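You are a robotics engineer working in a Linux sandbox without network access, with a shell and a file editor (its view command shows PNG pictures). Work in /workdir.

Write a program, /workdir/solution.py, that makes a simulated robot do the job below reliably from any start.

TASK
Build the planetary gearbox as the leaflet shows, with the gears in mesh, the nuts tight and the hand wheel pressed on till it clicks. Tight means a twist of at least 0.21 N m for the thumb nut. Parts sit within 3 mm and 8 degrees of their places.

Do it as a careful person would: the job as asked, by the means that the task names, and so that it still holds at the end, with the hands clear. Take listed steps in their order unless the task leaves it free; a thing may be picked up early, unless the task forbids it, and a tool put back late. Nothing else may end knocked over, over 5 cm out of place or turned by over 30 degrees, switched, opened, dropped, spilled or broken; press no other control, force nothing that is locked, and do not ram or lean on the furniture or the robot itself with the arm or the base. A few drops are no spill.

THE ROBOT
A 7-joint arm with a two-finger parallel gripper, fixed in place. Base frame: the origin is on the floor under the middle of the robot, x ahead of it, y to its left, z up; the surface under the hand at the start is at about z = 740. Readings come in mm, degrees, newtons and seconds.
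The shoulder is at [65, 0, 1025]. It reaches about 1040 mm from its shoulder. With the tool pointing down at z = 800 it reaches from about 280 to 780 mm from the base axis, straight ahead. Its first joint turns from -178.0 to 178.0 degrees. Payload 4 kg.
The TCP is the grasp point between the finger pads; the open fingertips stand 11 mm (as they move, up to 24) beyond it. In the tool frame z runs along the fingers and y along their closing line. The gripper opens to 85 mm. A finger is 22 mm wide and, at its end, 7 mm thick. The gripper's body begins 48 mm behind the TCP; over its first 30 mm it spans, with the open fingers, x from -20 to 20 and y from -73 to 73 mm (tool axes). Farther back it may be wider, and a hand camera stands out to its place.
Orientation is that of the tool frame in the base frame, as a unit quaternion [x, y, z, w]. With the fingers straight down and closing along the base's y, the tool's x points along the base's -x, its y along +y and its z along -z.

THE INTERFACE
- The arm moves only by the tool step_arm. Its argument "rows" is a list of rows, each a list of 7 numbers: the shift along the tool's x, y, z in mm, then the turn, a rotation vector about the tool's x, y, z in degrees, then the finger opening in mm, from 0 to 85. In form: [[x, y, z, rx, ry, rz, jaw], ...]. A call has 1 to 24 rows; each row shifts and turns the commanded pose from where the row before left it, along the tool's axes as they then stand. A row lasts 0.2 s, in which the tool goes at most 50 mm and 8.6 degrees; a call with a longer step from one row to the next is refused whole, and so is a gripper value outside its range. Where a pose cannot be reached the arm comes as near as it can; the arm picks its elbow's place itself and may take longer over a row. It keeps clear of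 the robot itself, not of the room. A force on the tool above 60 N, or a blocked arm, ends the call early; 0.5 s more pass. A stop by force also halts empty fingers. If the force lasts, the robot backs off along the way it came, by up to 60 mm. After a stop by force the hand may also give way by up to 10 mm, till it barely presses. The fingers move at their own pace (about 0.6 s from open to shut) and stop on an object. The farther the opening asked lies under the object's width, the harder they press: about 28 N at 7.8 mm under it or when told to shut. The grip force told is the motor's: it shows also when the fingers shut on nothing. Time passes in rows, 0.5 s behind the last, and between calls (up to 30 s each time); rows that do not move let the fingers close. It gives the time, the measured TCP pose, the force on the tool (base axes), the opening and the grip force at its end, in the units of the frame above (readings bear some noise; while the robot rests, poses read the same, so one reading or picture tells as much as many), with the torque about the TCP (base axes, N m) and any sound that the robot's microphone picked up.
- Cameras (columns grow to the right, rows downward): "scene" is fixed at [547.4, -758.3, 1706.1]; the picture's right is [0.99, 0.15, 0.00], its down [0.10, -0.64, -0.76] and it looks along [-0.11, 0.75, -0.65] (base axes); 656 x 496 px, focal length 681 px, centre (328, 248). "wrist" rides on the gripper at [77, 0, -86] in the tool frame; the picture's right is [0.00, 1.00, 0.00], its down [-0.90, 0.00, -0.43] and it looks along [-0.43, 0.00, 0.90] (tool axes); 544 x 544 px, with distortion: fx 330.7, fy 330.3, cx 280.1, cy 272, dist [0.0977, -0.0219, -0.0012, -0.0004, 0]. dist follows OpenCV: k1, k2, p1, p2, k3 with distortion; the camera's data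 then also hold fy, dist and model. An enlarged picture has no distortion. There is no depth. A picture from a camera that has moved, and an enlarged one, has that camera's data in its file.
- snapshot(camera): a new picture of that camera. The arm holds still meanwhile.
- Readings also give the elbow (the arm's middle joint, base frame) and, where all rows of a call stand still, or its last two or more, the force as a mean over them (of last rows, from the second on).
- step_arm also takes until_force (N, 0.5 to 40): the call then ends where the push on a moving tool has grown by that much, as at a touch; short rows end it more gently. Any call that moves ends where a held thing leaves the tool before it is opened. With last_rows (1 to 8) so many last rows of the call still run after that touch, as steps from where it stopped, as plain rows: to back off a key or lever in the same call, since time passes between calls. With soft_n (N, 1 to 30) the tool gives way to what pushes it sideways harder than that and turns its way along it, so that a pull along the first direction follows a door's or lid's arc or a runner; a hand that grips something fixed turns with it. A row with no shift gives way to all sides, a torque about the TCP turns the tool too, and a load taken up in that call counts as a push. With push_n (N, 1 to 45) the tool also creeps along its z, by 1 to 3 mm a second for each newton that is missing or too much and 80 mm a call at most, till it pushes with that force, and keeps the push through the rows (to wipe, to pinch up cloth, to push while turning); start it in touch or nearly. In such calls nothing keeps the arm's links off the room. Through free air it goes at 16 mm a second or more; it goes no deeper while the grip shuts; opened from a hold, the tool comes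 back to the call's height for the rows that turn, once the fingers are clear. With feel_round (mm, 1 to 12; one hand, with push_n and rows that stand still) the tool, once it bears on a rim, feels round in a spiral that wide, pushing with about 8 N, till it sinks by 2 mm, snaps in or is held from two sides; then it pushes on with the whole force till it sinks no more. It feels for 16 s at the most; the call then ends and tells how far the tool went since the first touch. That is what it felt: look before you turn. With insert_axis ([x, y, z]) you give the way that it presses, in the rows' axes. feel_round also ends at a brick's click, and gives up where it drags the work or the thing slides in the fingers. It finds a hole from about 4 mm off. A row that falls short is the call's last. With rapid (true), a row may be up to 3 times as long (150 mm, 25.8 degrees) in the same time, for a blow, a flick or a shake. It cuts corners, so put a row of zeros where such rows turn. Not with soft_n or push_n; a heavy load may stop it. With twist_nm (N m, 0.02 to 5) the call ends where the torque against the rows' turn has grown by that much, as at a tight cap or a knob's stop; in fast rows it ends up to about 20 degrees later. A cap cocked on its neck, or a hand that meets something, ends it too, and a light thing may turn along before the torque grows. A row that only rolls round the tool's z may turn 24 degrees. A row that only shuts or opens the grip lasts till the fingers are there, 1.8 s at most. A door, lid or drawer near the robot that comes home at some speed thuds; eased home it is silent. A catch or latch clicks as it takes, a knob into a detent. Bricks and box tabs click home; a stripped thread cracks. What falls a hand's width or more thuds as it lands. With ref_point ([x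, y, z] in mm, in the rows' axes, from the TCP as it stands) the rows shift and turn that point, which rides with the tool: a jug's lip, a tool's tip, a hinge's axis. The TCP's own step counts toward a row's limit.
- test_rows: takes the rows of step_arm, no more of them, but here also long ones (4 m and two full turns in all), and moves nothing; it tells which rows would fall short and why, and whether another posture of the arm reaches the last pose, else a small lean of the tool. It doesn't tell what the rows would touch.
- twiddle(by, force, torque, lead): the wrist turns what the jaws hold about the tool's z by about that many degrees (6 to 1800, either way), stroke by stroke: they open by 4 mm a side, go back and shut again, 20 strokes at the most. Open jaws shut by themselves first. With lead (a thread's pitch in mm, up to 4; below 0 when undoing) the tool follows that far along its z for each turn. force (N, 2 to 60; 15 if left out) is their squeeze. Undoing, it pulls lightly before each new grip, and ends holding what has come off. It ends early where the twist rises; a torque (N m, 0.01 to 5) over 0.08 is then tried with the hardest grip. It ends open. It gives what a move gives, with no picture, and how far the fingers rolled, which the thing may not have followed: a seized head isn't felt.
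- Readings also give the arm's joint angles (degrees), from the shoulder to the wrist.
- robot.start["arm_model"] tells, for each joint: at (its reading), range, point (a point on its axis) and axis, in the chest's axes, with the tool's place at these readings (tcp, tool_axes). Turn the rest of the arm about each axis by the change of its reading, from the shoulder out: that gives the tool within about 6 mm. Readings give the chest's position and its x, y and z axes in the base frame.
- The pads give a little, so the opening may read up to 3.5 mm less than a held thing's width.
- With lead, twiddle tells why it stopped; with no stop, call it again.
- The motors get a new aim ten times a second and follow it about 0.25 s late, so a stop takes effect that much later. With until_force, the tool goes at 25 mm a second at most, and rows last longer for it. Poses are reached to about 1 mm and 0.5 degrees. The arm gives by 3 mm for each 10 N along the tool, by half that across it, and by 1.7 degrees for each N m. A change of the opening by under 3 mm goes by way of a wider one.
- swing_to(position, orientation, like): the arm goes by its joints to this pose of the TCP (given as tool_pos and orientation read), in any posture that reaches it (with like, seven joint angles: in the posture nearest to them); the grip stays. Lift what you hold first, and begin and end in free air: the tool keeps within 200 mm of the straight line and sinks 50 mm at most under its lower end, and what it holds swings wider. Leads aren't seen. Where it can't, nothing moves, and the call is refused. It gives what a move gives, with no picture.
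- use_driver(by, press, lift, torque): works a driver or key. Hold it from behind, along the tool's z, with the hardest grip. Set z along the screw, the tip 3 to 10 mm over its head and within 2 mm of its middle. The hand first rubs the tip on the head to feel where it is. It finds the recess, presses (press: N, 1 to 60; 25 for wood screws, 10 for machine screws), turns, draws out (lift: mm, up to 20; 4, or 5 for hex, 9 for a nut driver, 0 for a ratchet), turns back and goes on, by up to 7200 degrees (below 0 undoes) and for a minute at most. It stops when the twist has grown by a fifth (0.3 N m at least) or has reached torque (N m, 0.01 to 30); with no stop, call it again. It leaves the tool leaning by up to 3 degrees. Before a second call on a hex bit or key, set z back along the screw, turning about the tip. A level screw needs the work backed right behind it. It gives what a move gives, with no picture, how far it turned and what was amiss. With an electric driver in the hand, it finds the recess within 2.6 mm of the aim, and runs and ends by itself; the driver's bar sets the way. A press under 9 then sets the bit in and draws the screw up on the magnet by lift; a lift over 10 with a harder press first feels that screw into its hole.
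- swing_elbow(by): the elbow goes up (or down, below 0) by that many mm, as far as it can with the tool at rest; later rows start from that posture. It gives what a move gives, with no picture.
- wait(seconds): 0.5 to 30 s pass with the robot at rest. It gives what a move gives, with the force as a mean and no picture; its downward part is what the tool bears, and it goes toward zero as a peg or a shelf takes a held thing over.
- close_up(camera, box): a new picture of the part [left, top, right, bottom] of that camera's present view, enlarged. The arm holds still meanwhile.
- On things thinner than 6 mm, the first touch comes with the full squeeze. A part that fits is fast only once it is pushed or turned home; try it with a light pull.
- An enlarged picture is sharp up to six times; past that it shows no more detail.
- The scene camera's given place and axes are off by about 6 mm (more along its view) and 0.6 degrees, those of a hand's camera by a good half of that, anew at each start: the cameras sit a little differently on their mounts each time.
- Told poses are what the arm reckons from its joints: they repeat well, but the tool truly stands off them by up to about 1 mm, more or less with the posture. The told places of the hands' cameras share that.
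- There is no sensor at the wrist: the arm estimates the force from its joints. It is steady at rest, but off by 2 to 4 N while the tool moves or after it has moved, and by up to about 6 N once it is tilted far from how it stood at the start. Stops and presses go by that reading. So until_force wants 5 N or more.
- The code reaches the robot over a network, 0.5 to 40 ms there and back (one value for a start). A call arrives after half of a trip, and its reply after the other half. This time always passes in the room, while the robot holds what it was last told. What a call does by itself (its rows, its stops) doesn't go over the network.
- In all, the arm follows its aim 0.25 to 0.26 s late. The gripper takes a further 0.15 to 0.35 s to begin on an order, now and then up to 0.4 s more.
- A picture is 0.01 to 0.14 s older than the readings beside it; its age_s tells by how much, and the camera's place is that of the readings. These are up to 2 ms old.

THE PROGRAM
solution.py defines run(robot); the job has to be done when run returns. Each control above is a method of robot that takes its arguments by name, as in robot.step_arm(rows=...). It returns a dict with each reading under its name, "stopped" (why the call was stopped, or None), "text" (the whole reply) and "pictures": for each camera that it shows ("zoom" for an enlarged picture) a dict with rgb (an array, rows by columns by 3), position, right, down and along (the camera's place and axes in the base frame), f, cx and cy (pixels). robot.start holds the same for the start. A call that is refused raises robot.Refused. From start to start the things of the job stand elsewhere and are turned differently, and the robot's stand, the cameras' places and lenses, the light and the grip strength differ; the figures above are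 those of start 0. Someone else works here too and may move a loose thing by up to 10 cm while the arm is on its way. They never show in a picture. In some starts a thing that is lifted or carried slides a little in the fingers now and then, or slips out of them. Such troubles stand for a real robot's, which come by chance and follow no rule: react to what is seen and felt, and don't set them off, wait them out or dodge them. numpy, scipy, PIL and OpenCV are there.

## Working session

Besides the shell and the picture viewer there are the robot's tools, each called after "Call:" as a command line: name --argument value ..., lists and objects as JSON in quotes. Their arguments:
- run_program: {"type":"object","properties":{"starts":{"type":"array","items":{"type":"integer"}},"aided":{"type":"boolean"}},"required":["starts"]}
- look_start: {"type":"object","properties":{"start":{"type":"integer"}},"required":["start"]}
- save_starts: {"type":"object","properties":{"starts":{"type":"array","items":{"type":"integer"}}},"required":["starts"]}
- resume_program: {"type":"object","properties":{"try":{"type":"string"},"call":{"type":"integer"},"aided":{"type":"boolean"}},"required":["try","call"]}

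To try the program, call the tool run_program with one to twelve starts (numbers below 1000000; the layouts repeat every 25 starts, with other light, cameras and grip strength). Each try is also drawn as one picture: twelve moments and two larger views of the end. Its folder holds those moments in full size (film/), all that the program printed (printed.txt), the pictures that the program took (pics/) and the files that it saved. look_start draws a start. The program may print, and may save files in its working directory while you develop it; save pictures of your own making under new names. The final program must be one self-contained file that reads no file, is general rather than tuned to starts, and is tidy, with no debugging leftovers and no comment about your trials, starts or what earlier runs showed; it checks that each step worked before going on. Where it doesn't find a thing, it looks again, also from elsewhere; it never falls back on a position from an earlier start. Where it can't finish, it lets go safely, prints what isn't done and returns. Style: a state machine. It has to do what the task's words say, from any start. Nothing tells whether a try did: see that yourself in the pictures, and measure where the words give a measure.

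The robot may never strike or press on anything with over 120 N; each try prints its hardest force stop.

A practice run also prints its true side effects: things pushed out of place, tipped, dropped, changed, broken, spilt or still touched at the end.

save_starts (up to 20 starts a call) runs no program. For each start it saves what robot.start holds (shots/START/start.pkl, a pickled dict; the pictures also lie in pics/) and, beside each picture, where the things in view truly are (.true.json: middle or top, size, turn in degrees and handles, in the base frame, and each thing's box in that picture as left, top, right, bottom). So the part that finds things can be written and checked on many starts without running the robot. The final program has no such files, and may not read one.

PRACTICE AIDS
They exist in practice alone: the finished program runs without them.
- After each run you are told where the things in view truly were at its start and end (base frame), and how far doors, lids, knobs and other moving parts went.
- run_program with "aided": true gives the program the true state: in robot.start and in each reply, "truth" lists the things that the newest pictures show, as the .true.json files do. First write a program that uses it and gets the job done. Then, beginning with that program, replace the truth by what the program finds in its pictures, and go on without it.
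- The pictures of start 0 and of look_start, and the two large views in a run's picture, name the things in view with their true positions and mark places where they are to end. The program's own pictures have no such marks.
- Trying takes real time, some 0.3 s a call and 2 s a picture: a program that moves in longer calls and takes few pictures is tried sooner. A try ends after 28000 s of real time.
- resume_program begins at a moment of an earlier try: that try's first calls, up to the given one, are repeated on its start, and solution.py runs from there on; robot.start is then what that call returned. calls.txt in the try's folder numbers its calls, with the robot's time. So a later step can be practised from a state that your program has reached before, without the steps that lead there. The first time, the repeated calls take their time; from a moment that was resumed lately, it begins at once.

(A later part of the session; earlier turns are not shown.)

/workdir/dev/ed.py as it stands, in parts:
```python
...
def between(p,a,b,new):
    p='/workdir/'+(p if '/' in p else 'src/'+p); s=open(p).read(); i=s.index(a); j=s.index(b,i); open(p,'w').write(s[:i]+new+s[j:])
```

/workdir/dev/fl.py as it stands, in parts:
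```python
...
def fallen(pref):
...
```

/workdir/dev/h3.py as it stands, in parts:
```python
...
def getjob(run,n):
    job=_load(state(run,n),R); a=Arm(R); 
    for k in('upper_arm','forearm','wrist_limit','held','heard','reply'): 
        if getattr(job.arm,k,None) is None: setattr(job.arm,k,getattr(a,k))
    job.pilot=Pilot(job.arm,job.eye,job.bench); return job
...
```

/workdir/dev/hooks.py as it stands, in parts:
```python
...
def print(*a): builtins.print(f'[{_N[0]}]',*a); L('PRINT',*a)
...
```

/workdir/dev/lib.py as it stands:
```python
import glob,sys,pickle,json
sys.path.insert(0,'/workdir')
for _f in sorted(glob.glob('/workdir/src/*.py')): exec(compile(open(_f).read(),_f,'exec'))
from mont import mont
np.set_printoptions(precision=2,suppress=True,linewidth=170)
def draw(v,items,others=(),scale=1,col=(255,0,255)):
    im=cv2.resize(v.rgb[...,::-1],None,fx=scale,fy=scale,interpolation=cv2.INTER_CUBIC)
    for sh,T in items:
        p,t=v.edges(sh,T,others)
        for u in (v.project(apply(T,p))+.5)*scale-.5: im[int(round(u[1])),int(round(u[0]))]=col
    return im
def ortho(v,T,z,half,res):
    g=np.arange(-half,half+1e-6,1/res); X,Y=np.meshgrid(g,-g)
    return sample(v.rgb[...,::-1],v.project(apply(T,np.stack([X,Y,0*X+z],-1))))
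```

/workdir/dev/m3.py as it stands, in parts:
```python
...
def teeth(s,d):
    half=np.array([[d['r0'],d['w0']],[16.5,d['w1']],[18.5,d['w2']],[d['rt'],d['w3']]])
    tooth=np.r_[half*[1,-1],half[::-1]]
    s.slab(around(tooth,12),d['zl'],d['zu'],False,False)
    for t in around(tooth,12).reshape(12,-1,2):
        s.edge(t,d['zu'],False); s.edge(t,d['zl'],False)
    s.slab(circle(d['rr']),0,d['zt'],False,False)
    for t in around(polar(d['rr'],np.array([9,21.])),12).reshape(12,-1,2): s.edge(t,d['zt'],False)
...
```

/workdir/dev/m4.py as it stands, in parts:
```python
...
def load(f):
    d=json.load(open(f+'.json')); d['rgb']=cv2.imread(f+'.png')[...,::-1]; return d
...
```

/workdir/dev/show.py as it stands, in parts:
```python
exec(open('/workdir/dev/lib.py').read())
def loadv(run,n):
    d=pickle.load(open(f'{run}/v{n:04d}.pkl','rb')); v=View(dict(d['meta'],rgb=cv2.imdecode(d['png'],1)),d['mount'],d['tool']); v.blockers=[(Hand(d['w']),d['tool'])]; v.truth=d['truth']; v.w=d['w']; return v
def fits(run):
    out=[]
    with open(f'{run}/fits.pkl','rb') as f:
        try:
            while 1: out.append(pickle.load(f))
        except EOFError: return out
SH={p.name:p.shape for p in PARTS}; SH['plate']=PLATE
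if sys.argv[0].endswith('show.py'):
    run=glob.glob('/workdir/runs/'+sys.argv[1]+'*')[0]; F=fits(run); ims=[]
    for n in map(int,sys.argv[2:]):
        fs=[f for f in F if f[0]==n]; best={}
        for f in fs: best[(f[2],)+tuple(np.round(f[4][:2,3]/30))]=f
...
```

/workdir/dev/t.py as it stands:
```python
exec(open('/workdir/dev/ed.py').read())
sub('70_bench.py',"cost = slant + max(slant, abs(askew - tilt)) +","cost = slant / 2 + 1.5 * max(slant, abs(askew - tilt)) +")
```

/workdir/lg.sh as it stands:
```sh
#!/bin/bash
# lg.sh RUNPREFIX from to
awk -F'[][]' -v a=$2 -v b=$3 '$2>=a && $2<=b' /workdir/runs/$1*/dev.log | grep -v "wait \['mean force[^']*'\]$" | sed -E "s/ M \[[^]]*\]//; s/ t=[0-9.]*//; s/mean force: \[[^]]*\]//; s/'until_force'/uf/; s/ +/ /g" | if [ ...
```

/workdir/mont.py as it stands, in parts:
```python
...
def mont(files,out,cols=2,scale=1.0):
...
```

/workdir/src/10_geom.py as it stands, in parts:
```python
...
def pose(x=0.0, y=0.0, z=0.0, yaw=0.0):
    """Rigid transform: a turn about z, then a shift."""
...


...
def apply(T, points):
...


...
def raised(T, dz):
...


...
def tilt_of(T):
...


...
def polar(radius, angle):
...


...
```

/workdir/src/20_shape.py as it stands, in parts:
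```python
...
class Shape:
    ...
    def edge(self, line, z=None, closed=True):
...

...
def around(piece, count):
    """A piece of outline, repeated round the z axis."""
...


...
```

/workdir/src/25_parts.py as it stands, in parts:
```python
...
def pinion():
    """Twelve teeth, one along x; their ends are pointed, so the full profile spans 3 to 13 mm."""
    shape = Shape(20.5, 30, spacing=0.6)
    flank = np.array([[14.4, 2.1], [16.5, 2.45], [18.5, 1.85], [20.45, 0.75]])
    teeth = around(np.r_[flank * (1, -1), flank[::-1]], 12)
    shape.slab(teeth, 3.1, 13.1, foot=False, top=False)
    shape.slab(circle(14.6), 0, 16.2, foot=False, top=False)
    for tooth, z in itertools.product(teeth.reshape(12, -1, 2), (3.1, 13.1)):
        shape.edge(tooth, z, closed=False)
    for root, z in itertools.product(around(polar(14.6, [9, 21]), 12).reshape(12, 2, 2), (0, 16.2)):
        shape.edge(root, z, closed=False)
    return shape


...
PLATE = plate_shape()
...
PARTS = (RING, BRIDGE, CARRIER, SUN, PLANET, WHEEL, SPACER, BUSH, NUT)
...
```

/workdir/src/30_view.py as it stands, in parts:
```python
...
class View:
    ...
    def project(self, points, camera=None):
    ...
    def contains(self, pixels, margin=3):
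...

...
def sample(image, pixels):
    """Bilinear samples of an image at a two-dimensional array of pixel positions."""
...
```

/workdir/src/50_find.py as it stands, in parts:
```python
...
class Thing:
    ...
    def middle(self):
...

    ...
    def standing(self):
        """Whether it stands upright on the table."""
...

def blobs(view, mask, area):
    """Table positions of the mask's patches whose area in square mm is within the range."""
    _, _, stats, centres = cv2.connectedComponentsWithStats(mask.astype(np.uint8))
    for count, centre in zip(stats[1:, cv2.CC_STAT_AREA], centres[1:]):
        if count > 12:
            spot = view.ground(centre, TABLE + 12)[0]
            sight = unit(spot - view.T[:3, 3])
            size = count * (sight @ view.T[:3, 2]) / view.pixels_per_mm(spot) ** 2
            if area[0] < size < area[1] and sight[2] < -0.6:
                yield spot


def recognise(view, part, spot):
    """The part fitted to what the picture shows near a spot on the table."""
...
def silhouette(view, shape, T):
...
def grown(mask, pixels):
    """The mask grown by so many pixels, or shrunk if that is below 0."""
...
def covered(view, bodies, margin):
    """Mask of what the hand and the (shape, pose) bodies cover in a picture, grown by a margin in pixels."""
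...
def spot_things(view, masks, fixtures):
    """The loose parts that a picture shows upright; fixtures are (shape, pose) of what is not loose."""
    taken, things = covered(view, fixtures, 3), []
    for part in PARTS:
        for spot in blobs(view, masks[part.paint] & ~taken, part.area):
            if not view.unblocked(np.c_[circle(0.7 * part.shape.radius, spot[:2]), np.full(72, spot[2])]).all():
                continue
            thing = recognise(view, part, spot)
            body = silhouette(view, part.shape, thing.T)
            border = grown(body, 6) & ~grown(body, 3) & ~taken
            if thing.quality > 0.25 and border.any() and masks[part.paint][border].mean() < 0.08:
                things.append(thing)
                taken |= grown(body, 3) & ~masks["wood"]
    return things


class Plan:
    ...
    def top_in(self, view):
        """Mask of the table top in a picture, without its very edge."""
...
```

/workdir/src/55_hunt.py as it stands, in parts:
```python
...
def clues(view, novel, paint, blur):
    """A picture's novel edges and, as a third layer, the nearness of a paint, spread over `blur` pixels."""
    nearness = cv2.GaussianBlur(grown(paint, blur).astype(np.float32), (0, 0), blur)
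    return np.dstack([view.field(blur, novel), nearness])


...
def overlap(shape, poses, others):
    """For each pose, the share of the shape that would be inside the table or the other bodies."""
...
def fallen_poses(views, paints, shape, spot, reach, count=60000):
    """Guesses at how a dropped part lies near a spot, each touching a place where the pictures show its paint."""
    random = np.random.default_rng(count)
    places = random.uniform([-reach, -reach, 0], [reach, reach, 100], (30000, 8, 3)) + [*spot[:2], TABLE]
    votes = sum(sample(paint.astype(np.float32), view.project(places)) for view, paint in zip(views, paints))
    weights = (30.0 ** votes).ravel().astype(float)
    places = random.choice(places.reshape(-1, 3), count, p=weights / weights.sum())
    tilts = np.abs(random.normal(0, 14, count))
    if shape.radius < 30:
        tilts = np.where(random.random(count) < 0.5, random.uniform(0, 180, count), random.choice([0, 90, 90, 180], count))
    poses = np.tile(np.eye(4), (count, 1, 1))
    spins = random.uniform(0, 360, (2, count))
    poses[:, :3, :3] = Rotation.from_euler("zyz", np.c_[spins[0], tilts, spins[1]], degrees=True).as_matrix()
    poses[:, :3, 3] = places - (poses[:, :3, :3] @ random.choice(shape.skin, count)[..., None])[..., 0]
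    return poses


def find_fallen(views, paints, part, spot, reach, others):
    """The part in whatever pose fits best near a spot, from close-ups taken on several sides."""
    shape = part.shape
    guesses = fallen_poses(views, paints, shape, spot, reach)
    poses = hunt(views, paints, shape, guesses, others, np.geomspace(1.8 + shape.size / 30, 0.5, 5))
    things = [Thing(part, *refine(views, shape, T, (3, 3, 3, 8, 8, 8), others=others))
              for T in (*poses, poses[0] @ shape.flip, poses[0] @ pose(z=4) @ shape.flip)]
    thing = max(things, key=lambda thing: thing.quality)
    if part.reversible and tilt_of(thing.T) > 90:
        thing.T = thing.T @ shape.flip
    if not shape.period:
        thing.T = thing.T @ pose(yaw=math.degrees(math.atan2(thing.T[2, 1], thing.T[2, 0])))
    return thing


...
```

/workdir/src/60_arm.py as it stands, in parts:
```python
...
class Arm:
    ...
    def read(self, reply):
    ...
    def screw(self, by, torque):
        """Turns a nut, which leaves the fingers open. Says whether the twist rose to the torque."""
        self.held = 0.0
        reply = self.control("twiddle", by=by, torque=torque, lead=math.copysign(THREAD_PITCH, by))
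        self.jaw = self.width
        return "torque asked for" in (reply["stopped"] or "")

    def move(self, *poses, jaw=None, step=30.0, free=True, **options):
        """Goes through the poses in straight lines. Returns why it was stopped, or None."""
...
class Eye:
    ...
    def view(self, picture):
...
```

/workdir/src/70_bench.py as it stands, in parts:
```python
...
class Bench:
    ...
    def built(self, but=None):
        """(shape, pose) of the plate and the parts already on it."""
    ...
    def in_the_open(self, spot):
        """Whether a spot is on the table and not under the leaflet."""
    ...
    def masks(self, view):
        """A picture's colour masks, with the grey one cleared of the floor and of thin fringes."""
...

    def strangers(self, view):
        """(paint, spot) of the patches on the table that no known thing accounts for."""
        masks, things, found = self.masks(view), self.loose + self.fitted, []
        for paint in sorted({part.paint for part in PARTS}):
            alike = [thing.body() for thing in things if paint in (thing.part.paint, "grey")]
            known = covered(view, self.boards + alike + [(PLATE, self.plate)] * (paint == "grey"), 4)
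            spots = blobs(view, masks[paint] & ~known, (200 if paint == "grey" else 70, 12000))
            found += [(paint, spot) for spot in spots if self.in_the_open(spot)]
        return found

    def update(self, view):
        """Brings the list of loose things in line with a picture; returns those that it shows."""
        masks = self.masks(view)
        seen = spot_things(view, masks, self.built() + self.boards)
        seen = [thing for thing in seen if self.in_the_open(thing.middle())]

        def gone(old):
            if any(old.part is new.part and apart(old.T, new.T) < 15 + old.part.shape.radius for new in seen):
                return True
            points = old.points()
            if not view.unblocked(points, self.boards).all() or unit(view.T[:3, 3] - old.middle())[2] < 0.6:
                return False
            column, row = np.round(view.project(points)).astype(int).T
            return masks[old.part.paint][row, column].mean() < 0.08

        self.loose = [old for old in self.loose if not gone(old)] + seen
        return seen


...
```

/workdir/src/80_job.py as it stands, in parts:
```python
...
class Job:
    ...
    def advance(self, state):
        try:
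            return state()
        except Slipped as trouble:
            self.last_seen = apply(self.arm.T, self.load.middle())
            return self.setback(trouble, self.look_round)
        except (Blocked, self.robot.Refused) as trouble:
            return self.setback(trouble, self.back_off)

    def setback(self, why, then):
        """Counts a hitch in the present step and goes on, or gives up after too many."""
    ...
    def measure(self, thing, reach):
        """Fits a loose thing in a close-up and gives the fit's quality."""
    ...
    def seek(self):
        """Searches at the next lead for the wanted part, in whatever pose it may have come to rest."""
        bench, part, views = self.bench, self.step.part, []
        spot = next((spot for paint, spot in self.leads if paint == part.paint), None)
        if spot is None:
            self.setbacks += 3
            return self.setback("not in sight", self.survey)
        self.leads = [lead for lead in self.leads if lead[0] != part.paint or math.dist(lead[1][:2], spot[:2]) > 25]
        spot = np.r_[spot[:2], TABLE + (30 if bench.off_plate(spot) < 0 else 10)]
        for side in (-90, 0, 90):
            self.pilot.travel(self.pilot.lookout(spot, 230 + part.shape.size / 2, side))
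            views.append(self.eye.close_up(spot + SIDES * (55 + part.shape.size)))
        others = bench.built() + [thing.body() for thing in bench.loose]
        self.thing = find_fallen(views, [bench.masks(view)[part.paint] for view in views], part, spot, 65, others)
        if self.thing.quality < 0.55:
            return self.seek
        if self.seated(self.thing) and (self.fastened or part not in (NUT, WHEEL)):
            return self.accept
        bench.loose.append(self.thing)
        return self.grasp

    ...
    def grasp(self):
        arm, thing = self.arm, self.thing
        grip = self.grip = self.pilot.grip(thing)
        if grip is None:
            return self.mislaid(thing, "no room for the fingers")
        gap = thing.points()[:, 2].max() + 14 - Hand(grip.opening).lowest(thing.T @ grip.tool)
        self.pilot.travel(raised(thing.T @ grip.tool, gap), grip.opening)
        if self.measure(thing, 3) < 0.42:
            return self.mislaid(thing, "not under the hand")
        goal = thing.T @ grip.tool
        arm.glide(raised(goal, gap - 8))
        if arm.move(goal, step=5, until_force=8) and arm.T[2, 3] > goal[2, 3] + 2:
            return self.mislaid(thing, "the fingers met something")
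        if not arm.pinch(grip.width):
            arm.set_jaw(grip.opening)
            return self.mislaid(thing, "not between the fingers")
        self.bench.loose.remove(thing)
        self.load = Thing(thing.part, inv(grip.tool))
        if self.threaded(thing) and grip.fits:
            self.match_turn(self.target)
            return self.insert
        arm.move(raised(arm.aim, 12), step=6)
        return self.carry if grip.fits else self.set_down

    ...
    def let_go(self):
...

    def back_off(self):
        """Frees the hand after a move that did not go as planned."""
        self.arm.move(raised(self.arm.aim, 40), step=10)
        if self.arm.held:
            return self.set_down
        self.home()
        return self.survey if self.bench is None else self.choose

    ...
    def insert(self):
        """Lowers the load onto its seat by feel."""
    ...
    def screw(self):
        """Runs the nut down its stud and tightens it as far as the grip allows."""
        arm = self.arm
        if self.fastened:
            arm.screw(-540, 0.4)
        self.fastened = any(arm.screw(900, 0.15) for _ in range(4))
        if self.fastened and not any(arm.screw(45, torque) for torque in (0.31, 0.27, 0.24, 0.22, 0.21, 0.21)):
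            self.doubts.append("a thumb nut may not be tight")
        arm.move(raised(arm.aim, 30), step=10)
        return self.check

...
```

```bash
cd /workdir && ./lg.sh 015_start76 745 880 | grep -vE " mv[0-9]+ \[" | cut -c1-220 | head -70
```

```text
[747] held thumb nut q=0.89 [-0.27 -0.12 -0.8 ] [0.12 0.05 0.45]
[749] mv9 {uf: 6} [708.6, 111.9, 768.2] F [0.0, -0.9, -0.7] w 27.2 33.1 stopped in row 9: TOUCH
[751] STATE locate (14, 'thumb nut') real 1581
[756] fit measure thumb nut q=0.89 [711.72 112.7 740. ] yaw -6.13 tilt 0.00 d [ 0.07 0.05 0. 0. 0. -0.15]
[756] STATE grasp (14, 'thumb nut') real 1584
[759] fit measure thumb nut q=0.90 [710.89 112.73 740. ] yaw -3.63 tilt 0.00 d [-0.03 0.03 0. 0. 0. 2.51]
[761] mv3 {uf: 8} [711.4, 112.9, 766.1] F [-0.4, -0.8, -1.4] w 43.9 0.1 
[763] STATE carry (14, 'thumb nut') real 1589
[764] STATE aim (14, 'thumb nut') real 1592
[766] held thumb nut q=0.93 [-0.2 -0.09 -5.37] [0.07 0.63 8.68]
[767] fit find_seat plate q=0.96 [452.82 311.77 739.86] yaw 45.01 tilt 0.00 d [-0.18 0.26 -0.1 0. 0. -0.04]
[768] STATE insert (14, 'thumb nut') real 1598
[768] load [-0.2 -0.09 21.56 0.02 0.64 -0. ] target [ 0. 0. 0. 0. 0. 151.37]
[769] mv11 {uf: 9} [523.8, 292.2, 836.0] F [-0.8, -1.9, -1.1] w 26.8 30.1 stopped in row 10: TOUCH
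[769] offset [0.12 0.67 8.08] aim [0.1 0.72 0. ]
[769] STATE screw (14, 'thumb nut') real 1599
[770] twiddle {'by': 900, 'torque': 0.15, 'lead': 1.25} [524.1, 292.3, 832.9] F [0.6, 1.1, -1.8] w 40.9 0.1 | fingers rolled: 900.0 | strokes: 6
[771] twiddle {'by': 900, 'torque': 0.15, 'lead': 1.25} [523.3, 292.4, 830.6] F [0.9, -1.6, -1.6] w 40.9 0.1 | fingers rolled: 860.0 | strokes: 6
[772] twiddle {'by': 900, 'torque': 0.15, 'lead': 1.25} [524.6, 292.2, 830.4] F [0.1, -1.3, -2.5] w 40.9 0.1 | fingers rolled: 175.0 | strokes: 9
[773] twiddle {'by': 900, 'torque': 0.15, 'lead': 1.25} [524.6, 292.2, 830.6] F [0.0, -1.5, -2.6] w 26.8 38.5 fingers rolled: 2.0 | strokes: 5 | stopped: the arm has no room for the strokes
[774] STATE check (14, 'thumb nut') real 1717
[778] fit refit thumb nut q=0.90 [524.63 292.53 807.58] yaw 136.16 tilt 0.00 d [ 0.54 0.1 1.21 0. 0. -0.22]
[778] PRINT thumb nut: not fast
[778] STATE look_round (14, 'thumb nut') real 1718
[780] swing_to [407.3, 270.6, 1130.8] F [-0.3, -1.2, -2.5] w 85.1 0.0 
[783] STATE seek (14, 'thumb nut') real 1725
[792] FALLEN [786, 789, 792] [525.0, 293.0, 770.0] q=0.78 [524.35 292.62 815.14] 1 10s [([524.0, 292.0, 814.0], 0), ([560.0, 12.0, 747.0], 0), ([400.0, 259.0, 813.0], 0)]
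[792] STATE grasp (14, 'thumb nut') real 1744
[792] THING [524.35 292.62 815.14] 1 [([524.0, 292.0, 814.0], 0), ([560.0, 12.0, 747.0], 0), ([400.0, 259.0, 813.0], 0)]
[795] fit measure thumb nut q=0.96 [524.66 292.7 808.24] yaw 46.54 tilt 0.58 d [-0.07 0.12 0. -0. 0. -0.49]
[797] mv4 {uf: 8} [524.8, 292.4, 835.2] F [-0.1, -0.5, -1.9] w 43.2 0.1 
[798] STATE insert (14, 'thumb nut') real 1751
[798] load [ 0. 0. 26.93 0. 0. 0. ] target [ 0. 0. 0. 0. 0. 61.54]
[799] mv2 {uf: 9} [524.7, 292.0, 835.2] F [-3.0, -3.2, 4.7] w 26.8 34.2 
[799] offset [-0.64 -0.38 1.9 ] aim [-0.55 -0.5 3.9 ]
[799] STATE screw (14, 'thumb nut') real 1753
[800] twiddle {'by': 900, 'torque': 0.15, 'lead': 1.25} [523.9, 292.0, 834.4] F [0.0, -0.7, -1.8] w 41.2 0.1 | fingers rolled: 189.0 | strokes: 4 | stopped: the twist at the wrist rose to the torque asked for
[801] twiddle {'by': 45, 'torque': 0.31, 'lead': 1.25} [523.9, 292.1, 834.6] F [-0.6, -0.3, -2.1] w 41.2 0.0 | fingers rolled: 1.0 | strokes: 2 | stopped: the twist at the wrist rose to the torque asked for
[802] STATE check (14, 'thumb nut') real 1782
[806] fit refit thumb nut q=0.88 [523.98 292.59 806.77] yaw 46.61 tilt 0.00 d [ 0.04 -0.08 0.4 0. 0. 0.07]
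[806] STATE accept (14, 'thumb nut') real 1784
[806] seated [-0.3 -0.11 0.4 0. 0. 61.61]
[806] STATE choose (14, 'thumb nut') real 1784
[806] STATE locate (13, 'thumb nut') real 1786
[810] fit measure thumb nut q=0.90 [560.38 11.85 740. ] yaw -4.94 tilt 0.00 d [-0.21 0.1 0. 0. 0. 3.03]
[810] STATE grasp (13, 'thumb nut') real 1789
[813] fit measure thumb nut q=0.89 [559.96 11.82 740. ] yaw -3.92 tilt 0.00 d [-0.02 -0.03 0. 0. 0. 1.01]
[815] mv3 {uf: 8} [559.8, 11.4, 766.9] F [0.1, -0.9, -0.8] w 43.9 0.1 
[817] STATE carry (13, 'thumb nut') real 1796
[819] PRINT dropped at [ -20. -140. 40.]
[819] PRINT thumb nut: test drop
[819] STATE look_round (13, 'thumb nut') real 1800
[823] STATE locate (13, 'thumb nut') real 1805
[827] fit measure thumb nut q=0.24 [552.42 169.25 740. ] yaw -2.20 tilt 0.00 d [-0.12 -0.2 0. 0. 0. 0.35]
[827] PRINT thumb nut: not seen standing there
[827] STATE seek (13, 'thumb nut') real 1808
[836] FALLEN [830, 833, 836] [552.0, 169.0, 750.0] q=0.16 [491.21 216.49 757.73] 119 19s [([524.0, 292.0, 813.0], 0), ([558.0, 169.0, 754.0], 90), ([400.0, 259.0, 813.0], 0)]
[836] STATE seek (13, 'thumb nut') real 1836
[846] FALLEN [840, 843, 846] [453.0, 241.0, 770.0] q=0.17 [438.08 262.91 785.09] 25 13s [([524.0, 292.0, 813.0], 0), ([558.0, 169.0, 754.0], 90), ([400.0, 259.0, 813.0], 0)]
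[846] STATE seek (13, 'thumb nut') real 1861
[856] FALLEN [850, 853, 856] [453.0, 382.0, 770.0] q=0.16 [497.78 364.75 772.16] 87 10s [([524.0, 292.0, 813.0], 0), ([558.0, 169.0, 754.0], 90), ([400.0, 259.0, 813.0], 0)]
[856] STATE seek (13, 'thumb nut') real 1881
[866] FALLEN [860, 863, 866] [382.0, 312.0, 770.0] q=0.45 [355.58 289.67 761.97] 80 8s [([524.0, 292.0, 813.0], 0), ([558.0, 169.0, 754.0], 90), ([400.0, 259.0, 813.0], 0)]
[866] STATE seek (13, 'thumb nut') real 1898
[866] PRINT thumb nut: not in sight
[866] STATE survey (13, 'thumb nut') real 1899
[868] swing_to [407.7, 270.6, 1130.3] F [0.6, 0.0, -2.7] w 85.1 0.0 
```

```bash
cd /workdir && ./lg.sh 015_start76 757 778 q | grep -E "mv|twiddle" | cut -c1-220; grep -h "twiddle" runs/01[35]_*/dev.log | grep -E "no room" | wc -l; python3 dev/show.py 015_start76 830 833 836 866
```

```text
[757] mv4 [712.1, 112.2, 790.1] F [0.4, -1.8, -3.0] w 43.9 0.0 q [12, 62, 7, 51, -6, 68, 2] 
[760] mv1 [711.6, 113.1, 781.2] F [0.5, -0.6, -1.9] w 43.9 0.0 q [12, 63, 6, 51, -6, 66, 5] 
[761] mv3 {uf: 8} [711.4, 112.9, 766.1] F [-0.4, -0.8, -1.4] w 43.9 0.1 q [12, 64, 6, 52, -6, 65, 5] 
[762] mv2 [711.5, 112.9, 766.2] F [-0.1, -0.8, -1.4] w 27.5 32.9 q [12, 64, 6, 52, -6, 65, 5] 
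[763] mv2 [711.0, 112.7, 778.7] F [0.7, -0.9, -2.7] w 27.5 33.4 q [12, 63, 6, 52, -6, 66, 5] 
[764] mv24 [524.3, 292.3, 865.9] F [1.4, -0.2, -1.8] w 26.8 30.6 q [16, 46, -30, 79, 24, 62, 110] 
[768] mv2 [524.1, 293.3, 852.1] F [0.9, -0.5, -1.6] w 26.8 30.8 q [17, 46, -29, 80, 24, 60, 109] 
[769] mv11 {uf: 9} [523.8, 292.2, 836.0] F [-0.8, -1.9, -1.1] w 26.8 30.1 q [17, 47, -28, 81, 25, 57, 109] stopped in row 10: TOUCH
[770] twiddle {'by': 900, 'torque': 0.15, 'lead': 1.25} [524.1, 292.3, 832.9] F [0.6, 1.1, -1.8] w 40.9 0.1 q [38, 44, 10, 83, -7, 54, -47] | fingers rolled: 900.0 | strokes: 6
[771] twiddle {'by': 900, 'torque': 0.15, 'lead': 1.25} [523.3, 292.4, 830.6] F [0.9, -1.6, -1.6] w 40.9 0.1 q [56, 50, 43, 83, -35, 62, -166] | fingers rolled: 860.0 | strokes: 6
[772] twiddle {'by': 900, 'torque': 0.15, 'lead': 1.25} [524.6, 292.2, 830.4] F [0.1, -1.3, -2.5] w 40.9 0.1 q [68, 78, 95, 83, -78, 97, -176] | fingers rolled: 175.0 | strokes: 9
[773] twiddle {'by': 900, 'torque': 0.15, 'lead': 1.25} [524.6, 292.2, 830.6] F [0.0, -1.5, -2.6] w 26.8 38.5 q [68, 78, 96, 83, -78, 97, -176] fingers rolled: 2.0 | strokes: 5 | stopped: the arm has no room for the stro
[774] mv4 [522.5, 292.8, 859.7] F [-0.1, -1.2, -4.1] w 27.2 0.1 q [67, 82, 107, 82, -83, 108, -175] 
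[775] mv1 [523.2, 291.8, 867.9] F [-0.2, -1.8, -4.5] w 27.2 0.0 q [66, 82, 110, 81, -85, 110, -175] 
[776] mv1 [523.2, 291.9, 867.9] F [-0.3, -1.8, -4.5] w 85.1 0.1 q [66, 82, 110, 81, -85, 110, -175] out of reach, approached as far as the arm can: row 1 (row 1: joint 7 at its end (1 is at the shoulder); short by 21.0 m
1
```

View /workdir/tmp/a.png

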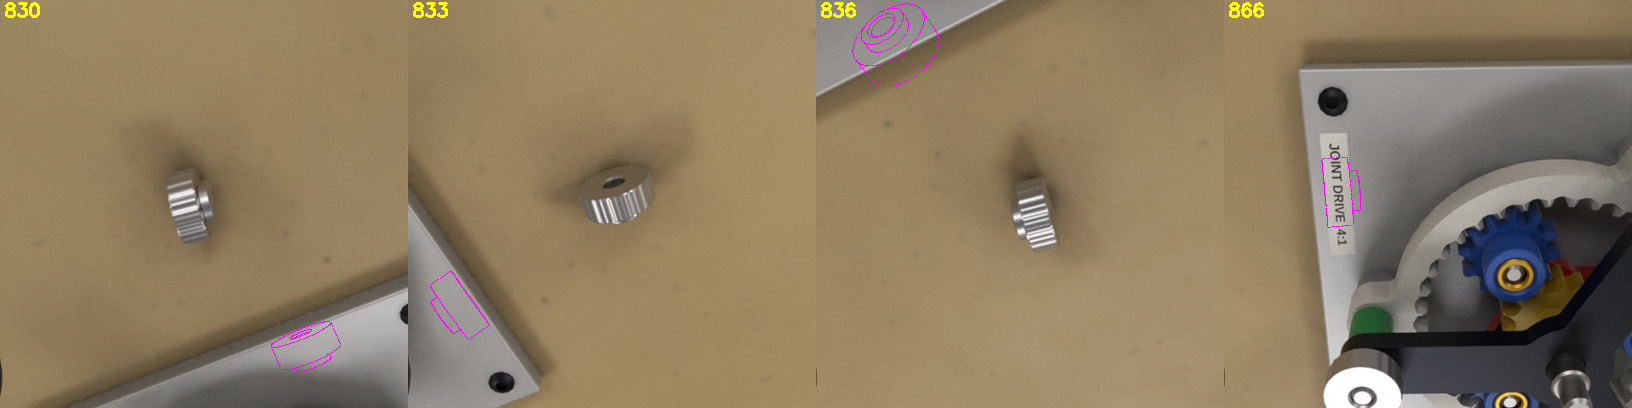

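```bash
cd /workdir && for r in 55 58; do grep -h "mount" runs/015_start$r/dev.log | grep -o "^\[[0-9]*\]\|('bearing[^)]*)" | tr '\n' ' '; echo; done; cat > dev/p2.py <<'E'
exec(open('/workdir/dev/h3.py').read())
for r in('55','58'):
    run='runs/015_start'+r; prev=None
    for f in sorted(glob.glob(run+'/s0*.z')):
        n=int(f.split('/')[-1][1:5]); d=pickle.loads(zlib.decompress(open(f,'rb').read()))[2]
        b=[(t['T'][:2,3].round().tolist(),round(t['quality'],2)) for t in d['bench']['loose'] if t['part'][2]==1]
        if b!=prev: print(r,n,b)
        prev=b
E
python3 dev/p2.py
```

```text
[45] ('bearing bridge', 655, 366, 0.86) [642] ('bearing bridge', 521, 383, 0.83) 
[45] [466] ('bearing bridge', 854, 263, 0.78) [607] [713] [746] [779] 
55 51 [([655.0, 366.0], 0.86)]
55 551 [([655.0, 367.0], 0.89)]
55 558 []
55 645 [([521.0, 383.0], 0.83)]
55 649 [([519.0, 383.0], 0.72)]
55 656 []
58 57 []
58 469 [([854.0, 263.0], 0.78)]
58 473 [([854.0, 262.0], 0.86)]
58 480 []
58 493 [([677.0, 235.0], 0.88)]
58 500 []
```

```bash
cd /workdir && ./lg.sh 015_start55 545 615 | grep -vE " mv[0-9]+ \[" | cut -c1-200 | head -30; cat > dev/p3.py <<'E'
exec(open('/workdir/dev/h3.py').read())
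run='runs/015_start58'; job=getjob(run,57); b=job.bench; ims=[]
for f in sorted(glob.glob(run+'/v00*.pkl')):
    n=int(f[-8:-4])
    if n>57: break
    v=loadv(run,n); v.T=v.told@job.eye.mount
    if v.dist.any() and v.contains(v.project(np.array([854,263,745.])),0):
        m=b.masks(v); im=v.rgb[...,::-1].copy(); im[m['grey']]=(im[m['grey']]*0.5+[0,127,0]).astype(np.uint8); im[~b.plan.top_in(v)]//=2
        cv2.putText(im,str(n),(4,16),0,.6,(0,255,255),2); ims.append(cv2.resize(im,(400,400))); print(n,[(t.part.name,t.T[:2,3].round()) for t in spot_things(v,m,b.built()+b.boards)],b.strangers(v))
mont(ims,'tmp/a.png',4)
E
python3 dev/p3.py
```

```text
[547] fit refit spacer q=0.94 [329.32 401.65 778.1 ] yaw 14.74 tilt 0.00 d [-0.04 0.15 0.15 0. 0. -0.18]
[547] STATE accept (11, 'spacer') real 1137
[547] seated [ -0.32 -0.43 0.15 0. 0. 149.81]
[547] STATE choose (11, 'spacer') real 1137
[547] STATE locate (12, 'bearing bridge') real 1140
[551] fit measure bearing bridge q=0.89 [654.73 366.84 740. ] yaw 25.40 tilt 0.00 d [-0. 0.03 0. 0. 0. -0.01]
[551] STATE grasp (12, 'bearing bridge') real 1156
[554] fit measure bearing bridge q=0.89 [654.44 366.61 740. ] yaw 25.40 tilt 0.00 d [ 0.18 0.1 0. 0. 0. -0. ]
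[556] mv3 {uf: 8} [652.1, 337.4, 765.3] F [-1.6, -1.1, -1.4] w 37.8 0.1 
[558] STATE carry (12, 'bearing bridge') real 1165
[560] PRINT dropped at [ 29. -116. 108.]
[560] PRINT bearing bridge: test drop
[560] STATE look_round (12, 'bearing bridge') real 1170
[563] STATE seek (12, 'bearing bridge') real 1180
[572] FALLEN [566, 569, 572] [484.0, 392.0, 750.0] q=0.14 [458.96 415.13 765.61] 20 28s [([512.0, 366.0, 749.0], 6)]
[572] STATE seek (12, 'bearing bridge') real 1218
[582] FALLEN [576, 579, 582] [452.0, 453.0, 770.0] q=0.13 [461.41 414.6 761.72] 11 23s [([512.0, 366.0, 749.0], 6)]
[582] STATE seek (12, 'bearing bridge') real 1254
[592] FALLEN [586, 589, 592] [382.0, 383.0, 770.0] q=0.13 [462.48 413.63 757.27] 174 23s [([512.0, 366.0, 749.0], 6)]
[592] STATE seek (12, 'bearing bridge') real 1289
[602] FALLEN [596, 599, 602] [382.0, 524.0, 770.0] q=0.27 [330.77 439.09 797.25] 136 24s [([512.0, 366.0, 749.0], 6)]
[602] STATE seek (12, 'bearing bridge') real 1324
[612] FALLEN [606, 609, 612] [311.0, 453.0, 770.0] q=0.14 [326.57 451.12 781.9 ] 26 29s [([512.0, 366.0, 749.0], 6)]
[612] STATE seek (12, 'bearing bridge') real 1366
[612] PRINT bearing bridge: not in sight
[612] STATE survey (12, 'bearing bridge') real 1368
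[614] swing_to [315.2, 358.9, 1129.3] F [-1.9, -0.4, -2.3] w 85.0 0.1 
23 [('planet bush', array([547., 344.]))] []
26 [('ring gear', array([853., 262.])), ('hand wheel', array([582., 113.])), ('spacer', array([723., 182.])), ('planet bush', array([689., 282.])), ('thumb nut', array([769.,  46.])), ('thumb nut', array([592.,  21.]))] []
```

View /workdir/tmp/a.png

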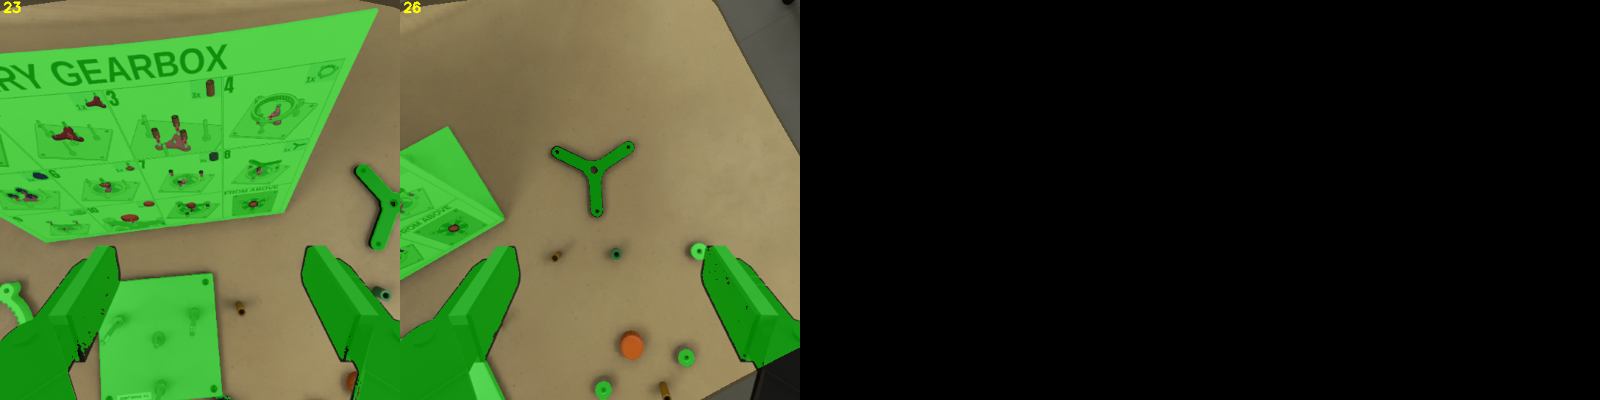

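```bash
cd /workdir && cp -r src src_v15 && cat > dev/e1.py <<'E'
import sys; sys.path.insert(0,'/workdir/dev'); from ed import *
# rivals
sub('50_find.py','''    """Table positions of the mask's patches whose area in square mm is within the range."""''','''    """Table position and size of each of the mask's patches whose size in square mm is within the range."""''')
sub('50_find.py','                yield spot\n','                yield spot, size\n')
sub('50_find.py','for spot in blobs(view, masks[part.paint] & ~taken, part.area):','for spot, size in blobs(view, masks[part.paint] & ~taken, part.area):')
sub('50_find.py','''            thing = recognise(view, part, spot)
            body = silhouette(view, part.shape, thing.T)
''','''            rivals = [rival for rival in PARTS if rival.paint == part.paint and rival.area[0] < size < rival.area[1]]
            thing = max((recognise(view, rival, spot) for rival in rivals), key=lambda thing: thing.quality)
            body = silhouette(view, *thing.body())
''')
sub('70_bench.py','found += [(paint, spot) for spot in spots if self.in_the_open(spot)]','found += [(paint, spot) for spot, _ in spots if self.in_the_open(spot)]')
# paint weights
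between('70_bench.py','    def strangers(self, view):','    def update(self','''    def accounted_for(self, view, paint):
        """Mask of where known things may show a paint in a picture; any of them has some grey about it."""
        alike = [thing.body() for thing in self.loose + self.fitted if paint in (thing.part.paint, "grey")]
        return covered(view, self.boards + alike + [(PLATE, self.plate)] * (paint == "grey"), 4)

    def traces(self, view, paint):
        """Per pixel, how much it looks like a thing of this paint that is not yet known (0 to 1)."""
        return (self.masks(view)[paint] * np.where(self.accounted_for(view, paint), 0.5, 1)).astype(np.float32)

    def strangers(self, view):
        """(paint, spot) of the patches on the table that no known thing accounts for."""
        masks, found = self.masks(view), []
        for paint in sorted({part.paint for part in PARTS}):
            spots = blobs(view, masks[paint] & ~self.accounted_for(view, paint), (200 if paint == "grey" else 70, 12000))
            found += [(paint, spot) for spot, _ in spots if self.in_the_open(spot)]
        return found

''')
sub('55_hunt.py','''    nearness = cv2.GaussianBlur(grown(paint, blur).astype(np.float32), (0, 0), blur)
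''','''    brush = cv2.getStructuringElement(cv2.MORPH_ELLIPSE, (2 * int(blur) + 1,) * 2)
    nearness = cv2.GaussianBlur(cv2.dilate(paint, brush), (0, 0), blur)
''')
sub('55_hunt.py','sample(paint.astype(np.float32), view.project(places))','sample(paint, view.project(places))')
sub('55_hunt.py','''    thing = max(things, key=lambda thing: thing.quality)
''','''    for thing in things:
        thing.quality *= overlap(shape, thing.T[None], others)[0] < 0.25
    thing = max(things, key=lambda thing: thing.quality)
''')
sub('80_job.py','[bench.masks(view)[part.paint] for view in views]','[bench.traces(view, part.paint) for view in views]')
sub('80_job.py','        if self.thing.quality < 0.55:\n            return self.seek','        if self.thing.quality < (0.52 if part.paint == "grey" else 0.3):\n            return self.seek')
sub('80_job.py','if self.measure(thing, 3) < 0.42:','if self.measure(thing, 3) < (0.42 if thing.standing() else 0.28):')
# teeth
sub('25_parts.py','''    for root, z in itertools.product(around(polar(14.6, [9, 21]), 12)''','''    for tip in teeth.reshape(12, -1, 2)[:, 3:5].reshape(-1, 2):
        shape.edge([[*tip, 3.1], [*tip, 13.1]], closed=False)
    for root, z in itertools.product(around(polar(14.6, [9, 21]), 12)''')
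# slip
sub('80_job.py','''            self.last_seen = apply(self.arm.T, self.load.middle())
            return self.setback(trouble, self.look_round)
''','''            self.last_seen = apply(self.arm.T, self.load.middle())
            return self.setback(trouble, self.open_hand)
''')
sub('80_job.py','''    def back_off(self):''','''    def open_hand(self):
        """Opens the fingers after they have lost their load."""
        self.let_go()
        return self.look_round

    def back_off(self):''')
# screw
sub('60_arm.py','''        """Turns a nut, which leaves the fingers open. Says whether the twist rose to the torque."""
        self.held = 0.0
''','''        """Turns a nut, which leaves the fingers open. Says whether the twist rose to the torque."""
        wound = self.reply["joint angles"][6] - math.copysign(min(abs(by), 150) / 2, by)
        if self.reply["finger_force"] < 2 and abs(wound) > 60:
            self.move(self.aim @ pose(yaw=wound / 2), self.aim @ pose(yaw=wound))
        self.held = 0.0
''')
sub('80_job.py','''            self.doubts.append("a thumb nut may not be tight")
        arm.move(raised(arm.aim, 30), step=10)
''','''            self.doubts.append("a thumb nut may not be tight")
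        self.let_go()
''')
E
python3 dev/e1.py && cat > dev/p4.py <<'E'
# rerun find_fallen offline on all logged cases
exec(open('/workdir/dev/h3.py').read())
sys.path.insert(0,'/workdir/dev'); from fl import fallen
from multiprocessing import Pool
cv2.setNumThreads(1)
def one(f):
    job=getjob(f['run'],f['ns'][0]); b=job.bench; part=next(p for p in PARTS if p.name==f['part'])
    views=[loadv(f['run'],n) for n in f['ns']]; others=b.built()+[t.body() for t in b.loose]
    known=[t.middle() for t in b.loose+b.fitted if t.part is part]
    tr=[t for t in f['truth'] if all(np.linalg.norm(k-t[0])>12+part.shape.radius/4 for k in known) and np.linalg.norm((t[0]-f['spot'])[:2])<60]
    t0=time.time(); th=find_fallen(views,[b.traces(v,part.paint) for v in views],part,f['spot'],65,others)
    d=min([np.linalg.norm(t[0]-th.middle()) for t in tr],default=-1)
    return f"{part.name:14s} {'present' if tr else 'absent '} {f['run'][-2:]} {f['ns'][2]} old {f['q']:.2f} new {th.quality:.2f} d {d:.1f} tilt {tilt_of(th.T):.0f} {tr and tr[0][1]} {time.time()-t0:.0f}s"
seen=set();cases=[]
for f in fallen(sys.argv[1]):
    key=(f['run'],f['part'],tuple((f['spot']/15).round()))
    if key not in seen: seen.add(key); cases.append(f)
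print(len(cases))
with Pool(int(sys.argv[2])) as p: out=p.map(one,cases,1)
open('tmp/p4.txt','w').write('\n'.join(sorted(out)))
E
nproc; OMP_NUM_THREADS=1 OPENBLAS_NUM_THREADS=1 timeout 570 python3 dev/p4.py 015 $(nproc); grep present tmp/p4.txt | awk '{$1=$1};1' | sed 's/present //; s/planet //'; grep absent tmp/p4.txt | awk '{for(i=1;i<=NF;i++) if($i=="new") printf "%s:%s ", substr($2,1,3),$(i+1)}'
```

```text
2
115
bearing bridge 55 572 old 0.14 new 0.33 d 20.9 tilt 172 6 9s
bush 54 109 old 0.57 new 0.57 d 1.4 tilt 90 90 7s
bush 54 134 old 0.48 new 0.48 d 0.9 tilt 90 90 7s
bush 54 246 old 0.58 new 0.63 d 0.6 tilt 90 90 8s
bush 54 99 old 0.51 new 0.49 d 1.2 tilt 90 90 6s
bush 56 125 old 0.64 new 0.65 d 0.8 tilt 63 117 6s
bush 56 189 old 0.54 new 0.54 d 0.8 tilt 90 90 7s
bush 56 293 old 0.60 new 0.61 d 0.7 tilt 90 90 6s
bush 56 359 old 0.49 new 0.48 d 0.8 tilt 90 90 7s
bush 56 369 old 0.58 new 0.57 d 0.4 tilt 90 90 6s
bush 57 122 old 0.68 new 0.67 d 1.1 tilt 0 0 6s
bush 57 149 old 0.49 new 0.53 d 0.9 tilt 90 90 5s
bush 57 159 old 0.55 new 0.57 d 0.7 tilt 90 90 5s
bush 57 169 old 0.58 new 0.59 d 0.5 tilt 90 90 5s
bush 57 226 old 0.55 new 0.54 d 1.1 tilt 89 90 6s
bush 57 236 old 0.55 new 0.55 d 1.3 tilt 90 90 5s
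bush 57 274 old 0.64 new 0.65 d 1.2 tilt 90 90 5s
bush 57 317 old 0.65 new 0.64 d 0.9 tilt 89 90 5s
bush 57 367 old 0.71 new 0.71 d 1.4 tilt 0 180 7s
bush 59 154 old 0.61 new 0.62 d 0.6 tilt 89 90 7s
bush 76 123 old 0.61 new 0.70 d 1.1 tilt 89 90 6s
bush 76 232 old 0.64 new 0.62 d 1.1 tilt 89 90 6s
bush 77 132 old 0.53 new 0.53 d 0.8 tilt 89 90 5s
bush 77 142 old 0.53 new 0.61 d 0.7 tilt 90 90 5s
bush 77 218 old 0.63 new 0.64 d 0.7 tilt 64 116 5s
bush 77 285 old 0.61 new 0.61 d 0.8 tilt 63 117 6s
bush 78 121 old 0.68 new 0.67 d 1.1 tilt 90 90 5s
bush 78 210 old 0.67 new 0.66 d 1.1 tilt 90 90 6s
carrier 56 80 old 0.80 new 0.80 d 8.9 tilt 14 15 9s
carrier 57 77 old 0.82 new 0.82 d 8.1 tilt 10 10 8s
carrier 76 77 old 0.82 new 0.82 d 8.7 tilt 12 12 6s
carrier 77 76 old 0.82 new 0.82 d 8.6 tilt 15 15 7s
gear 54 437 old 0.43 new 0.52 d 1.2 tilt 90 90 16s
gear 54 564 old 0.42 new 0.51 d 1.3 tilt 90 90 9s
gear 54 702 old 0.38 new 0.47 d 1.4 tilt 90 90 9s
gear 54 750 old 0.40 new 0.50 d 1.4 tilt 90 90 8s
gear 56 498 old 0.50 new 0.50 d 0.9 tilt 180 180 7s
gear 56 508 old 0.45 new 0.46 d 1.0 tilt 180 180 7s
gear 56 518 old 0.44 new 0.44 d 0.8 tilt 180 180 7s
gear 56 538 old 0.45 new 0.44 d 0.9 tilt 179 180 8s
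gear 56 612 old 0.55 new 0.52 d 0.9 tilt 0 0 7s
gear 56 632 old 0.64 new 0.64 d 0.7 tilt 0 0 6s
gear 56 737 old 0.46 new 0.46 d 0.8 tilt 180 180 7s
gear 56 857 old 0.52 new 0.51 d 1.1 tilt 180 180 8s
gear 57 438 old 0.34 new 0.40 d 1.3 tilt 104 105 7s
gear 57 448 old 0.40 new 0.46 d 1.3 tilt 105 105 7s
gear 57 458 old 0.34 new 0.46 d 1.5 tilt 105 105 7s
gear 57 478 old 0.37 new 0.43 d 1.2 tilt 104 105 7s
gear 57 621 old 0.33 new 0.40 d 0.7 tilt 101 102 7s
gear 57 631 old 0.34 new 0.41 d 1.0 tilt 102 102 7s
gear 57 715 old 0.37 new 0.42 d 0.7 tilt 101 102 7s
gear 59 275 old 0.68 new 0.69 d 0.7 tilt 0 0 9s
ring gear 54 391 old 0.89 new 0.89 d 10.1 tilt 7 7 9s
ring gear 55 210 old 0.93 new 0.93 d 9.3 tilt 4 4 8s
ring gear 57 392 old 0.87 new 0.87 d 8.7 tilt 20 20 6s
ring gear 59 218 old 0.90 new 0.90 d 10.1 tilt 7 7 9s
ring gear 76 293 old 0.87 new 0.87 d 8.5 tilt 0 0 5s
ring gear 78 274 old 0.90 new 0.90 d 10.4 tilt 5 5 6s
spacer 55 467 old 0.71 new 0.71 d 0.5 tilt 90 90 6s
spacer 58 329 old 0.63 new 0.59 d 1.2 tilt 89 90 6s
spacer 58 394 old 0.82 new 0.82 d 0.9 tilt 1 0 6s
spacer 61 293 old 0.63 new 0.64 d 0.8 tilt 31 31 7s
spacer 61 356 old 0.69 new 0.70 d 0.5 tilt 1 0 6s
spacer 76 510 old 0.57 new 0.57 d 1.0 tilt 90 90 5s
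spacer 78 493 old 0.58 new 0.57 d 1.3 tilt 89 90 5s
thumb nut 55 698 old 0.78 new 0.78 d 1.3 tilt 179 180 7s
thumb nut 55 725 old 0.77 new 0.77 d 1.0 tilt 90 90 8s
thumb nut 55 824 old 0.72 new 0.72 d 0.7 tilt 180 180 6s
thumb nut 55 850 old 0.72 new 0.73 d 0.5 tilt 90 90 6s
thumb nut 60 576 old 0.73 new 0.73 d 1.8 tilt 180 180 5s
thumb nut 60 602 old 0.77 new 0.76 d 1.8 tilt 90 90 6s
thumb nut 61 466 old 0.73 new 0.72 d 1.4 tilt 1 0 6s
thumb nut 76 666 old 0.66 new 0.67 d 0.9 tilt 179 180 8s
thumb nut 76 691 old 0.71 new 0.72 d 1.0 tilt 90 90 5s
thumb nut 76 792 old 0.78 new 0.78 d 1.3 tilt 1 0 9s
thumb nut 76 836 old 0.16 new 0.25 d 2.9 tilt 145 90 6s
thumb nut 76 909 old 0.16 new 0.24 d 2.4 tilt 153 90 6s
bri:0.39 bri:0.13 bri:0.18 bri:0.14 bus:0.22 bus:0.19 bus:0.21 bus:0.25 bus:0.17 bus:0.20 bus:0.21 bus:0.25 bus:0.19 bus:0.55 bus:0.63 gea:0.17 gea:0.15 gea:0.12 gea:0.14 gea:0.14 gea:0.15 gea:0.17 gea:0.14 gea:0.43 abs:0.25 abs:0.22 abs:0.23 abs:0.15 abs:0.16 nut:0.32 nut:0.17 nut:0.28 nut:0.17 nut:0.18 nut:0.31 nut:0.20 nut:0.48 nut:0.22 
```

```bash
cd /workdir && grep absent tmp/p4.txt | awk '{for(i=1;i<=NF;i++) if($i=="new" && $(i+1)>0.35) print}'; cat > dev/p5.py <<'E'
exec(open('/workdir/dev/h3.py').read())
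sys.path.insert(0,'/workdir/dev'); from fl import fallen
ims=[]
for f in fallen(sys.argv[1]):
  if f"{f['run'].split('start')[1]}:{f['ns'][2]}" in sys.argv[2:]:
    job=getjob(f['run'],f['ns'][0]); b=job.bench; part=next(p for p in PARTS if p.name==f['part'])
    views=[loadv(f['run'],n) for n in f['ns']]; others=b.built()+[t.body() for t in b.loose]
    tr=[b.traces(v,part.paint) for v in views]
    th=find_fallen(views,tr,part,f['spot'],65,others); print(f['ns'],th.quality,th.middle(),tilt_of(th.T),overlap(part.shape,th.T[None],others),f['truth'])
    ims+=[draw(v,[th.body()],others,scale=0.6) for v in views]+[cv2.resize(np.dstack([tr[1]*255]*3).astype(np.uint8),None,fx=.6,fy=.6)]
mont(ims,'tmp/a.png',4)
E
python3 dev/p5.py 015 55:572 76:836
```

```text
bearing bridge absent  55 582 old 0.13 new 0.39 d -1.0 tilt 13 [] 9s
planet bush    absent  57 246 old 0.63 new 0.55 d -1.0 tilt 90 [] 7s
planet bush    absent  77 152 old 0.61 new 0.63 d -1.0 tilt 90 [] 6s
planet gear    absent  57 488 old 0.18 new 0.43 d -1.0 tilt 104 [] 6s
thumb nut      absent  76 866 old 0.45 new 0.48 d -1.0 tilt 80 [] 8s
[566, 569, 572] 0.3329048843187661 [520.03 383.08 757.92] 171.62604723665305 [0.1] [([512.0, 366.0, 749.0], 6)]
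[830, 833, 836] 0.2461629279811098 [560.31 169.05 755.79] 145.4936954865331 [0.] [([524.0, 292.0, 813.0], 0), ([558.0, 169.0, 754.0], 90), ([400.0, 259.0, 813.0], 0)]
```

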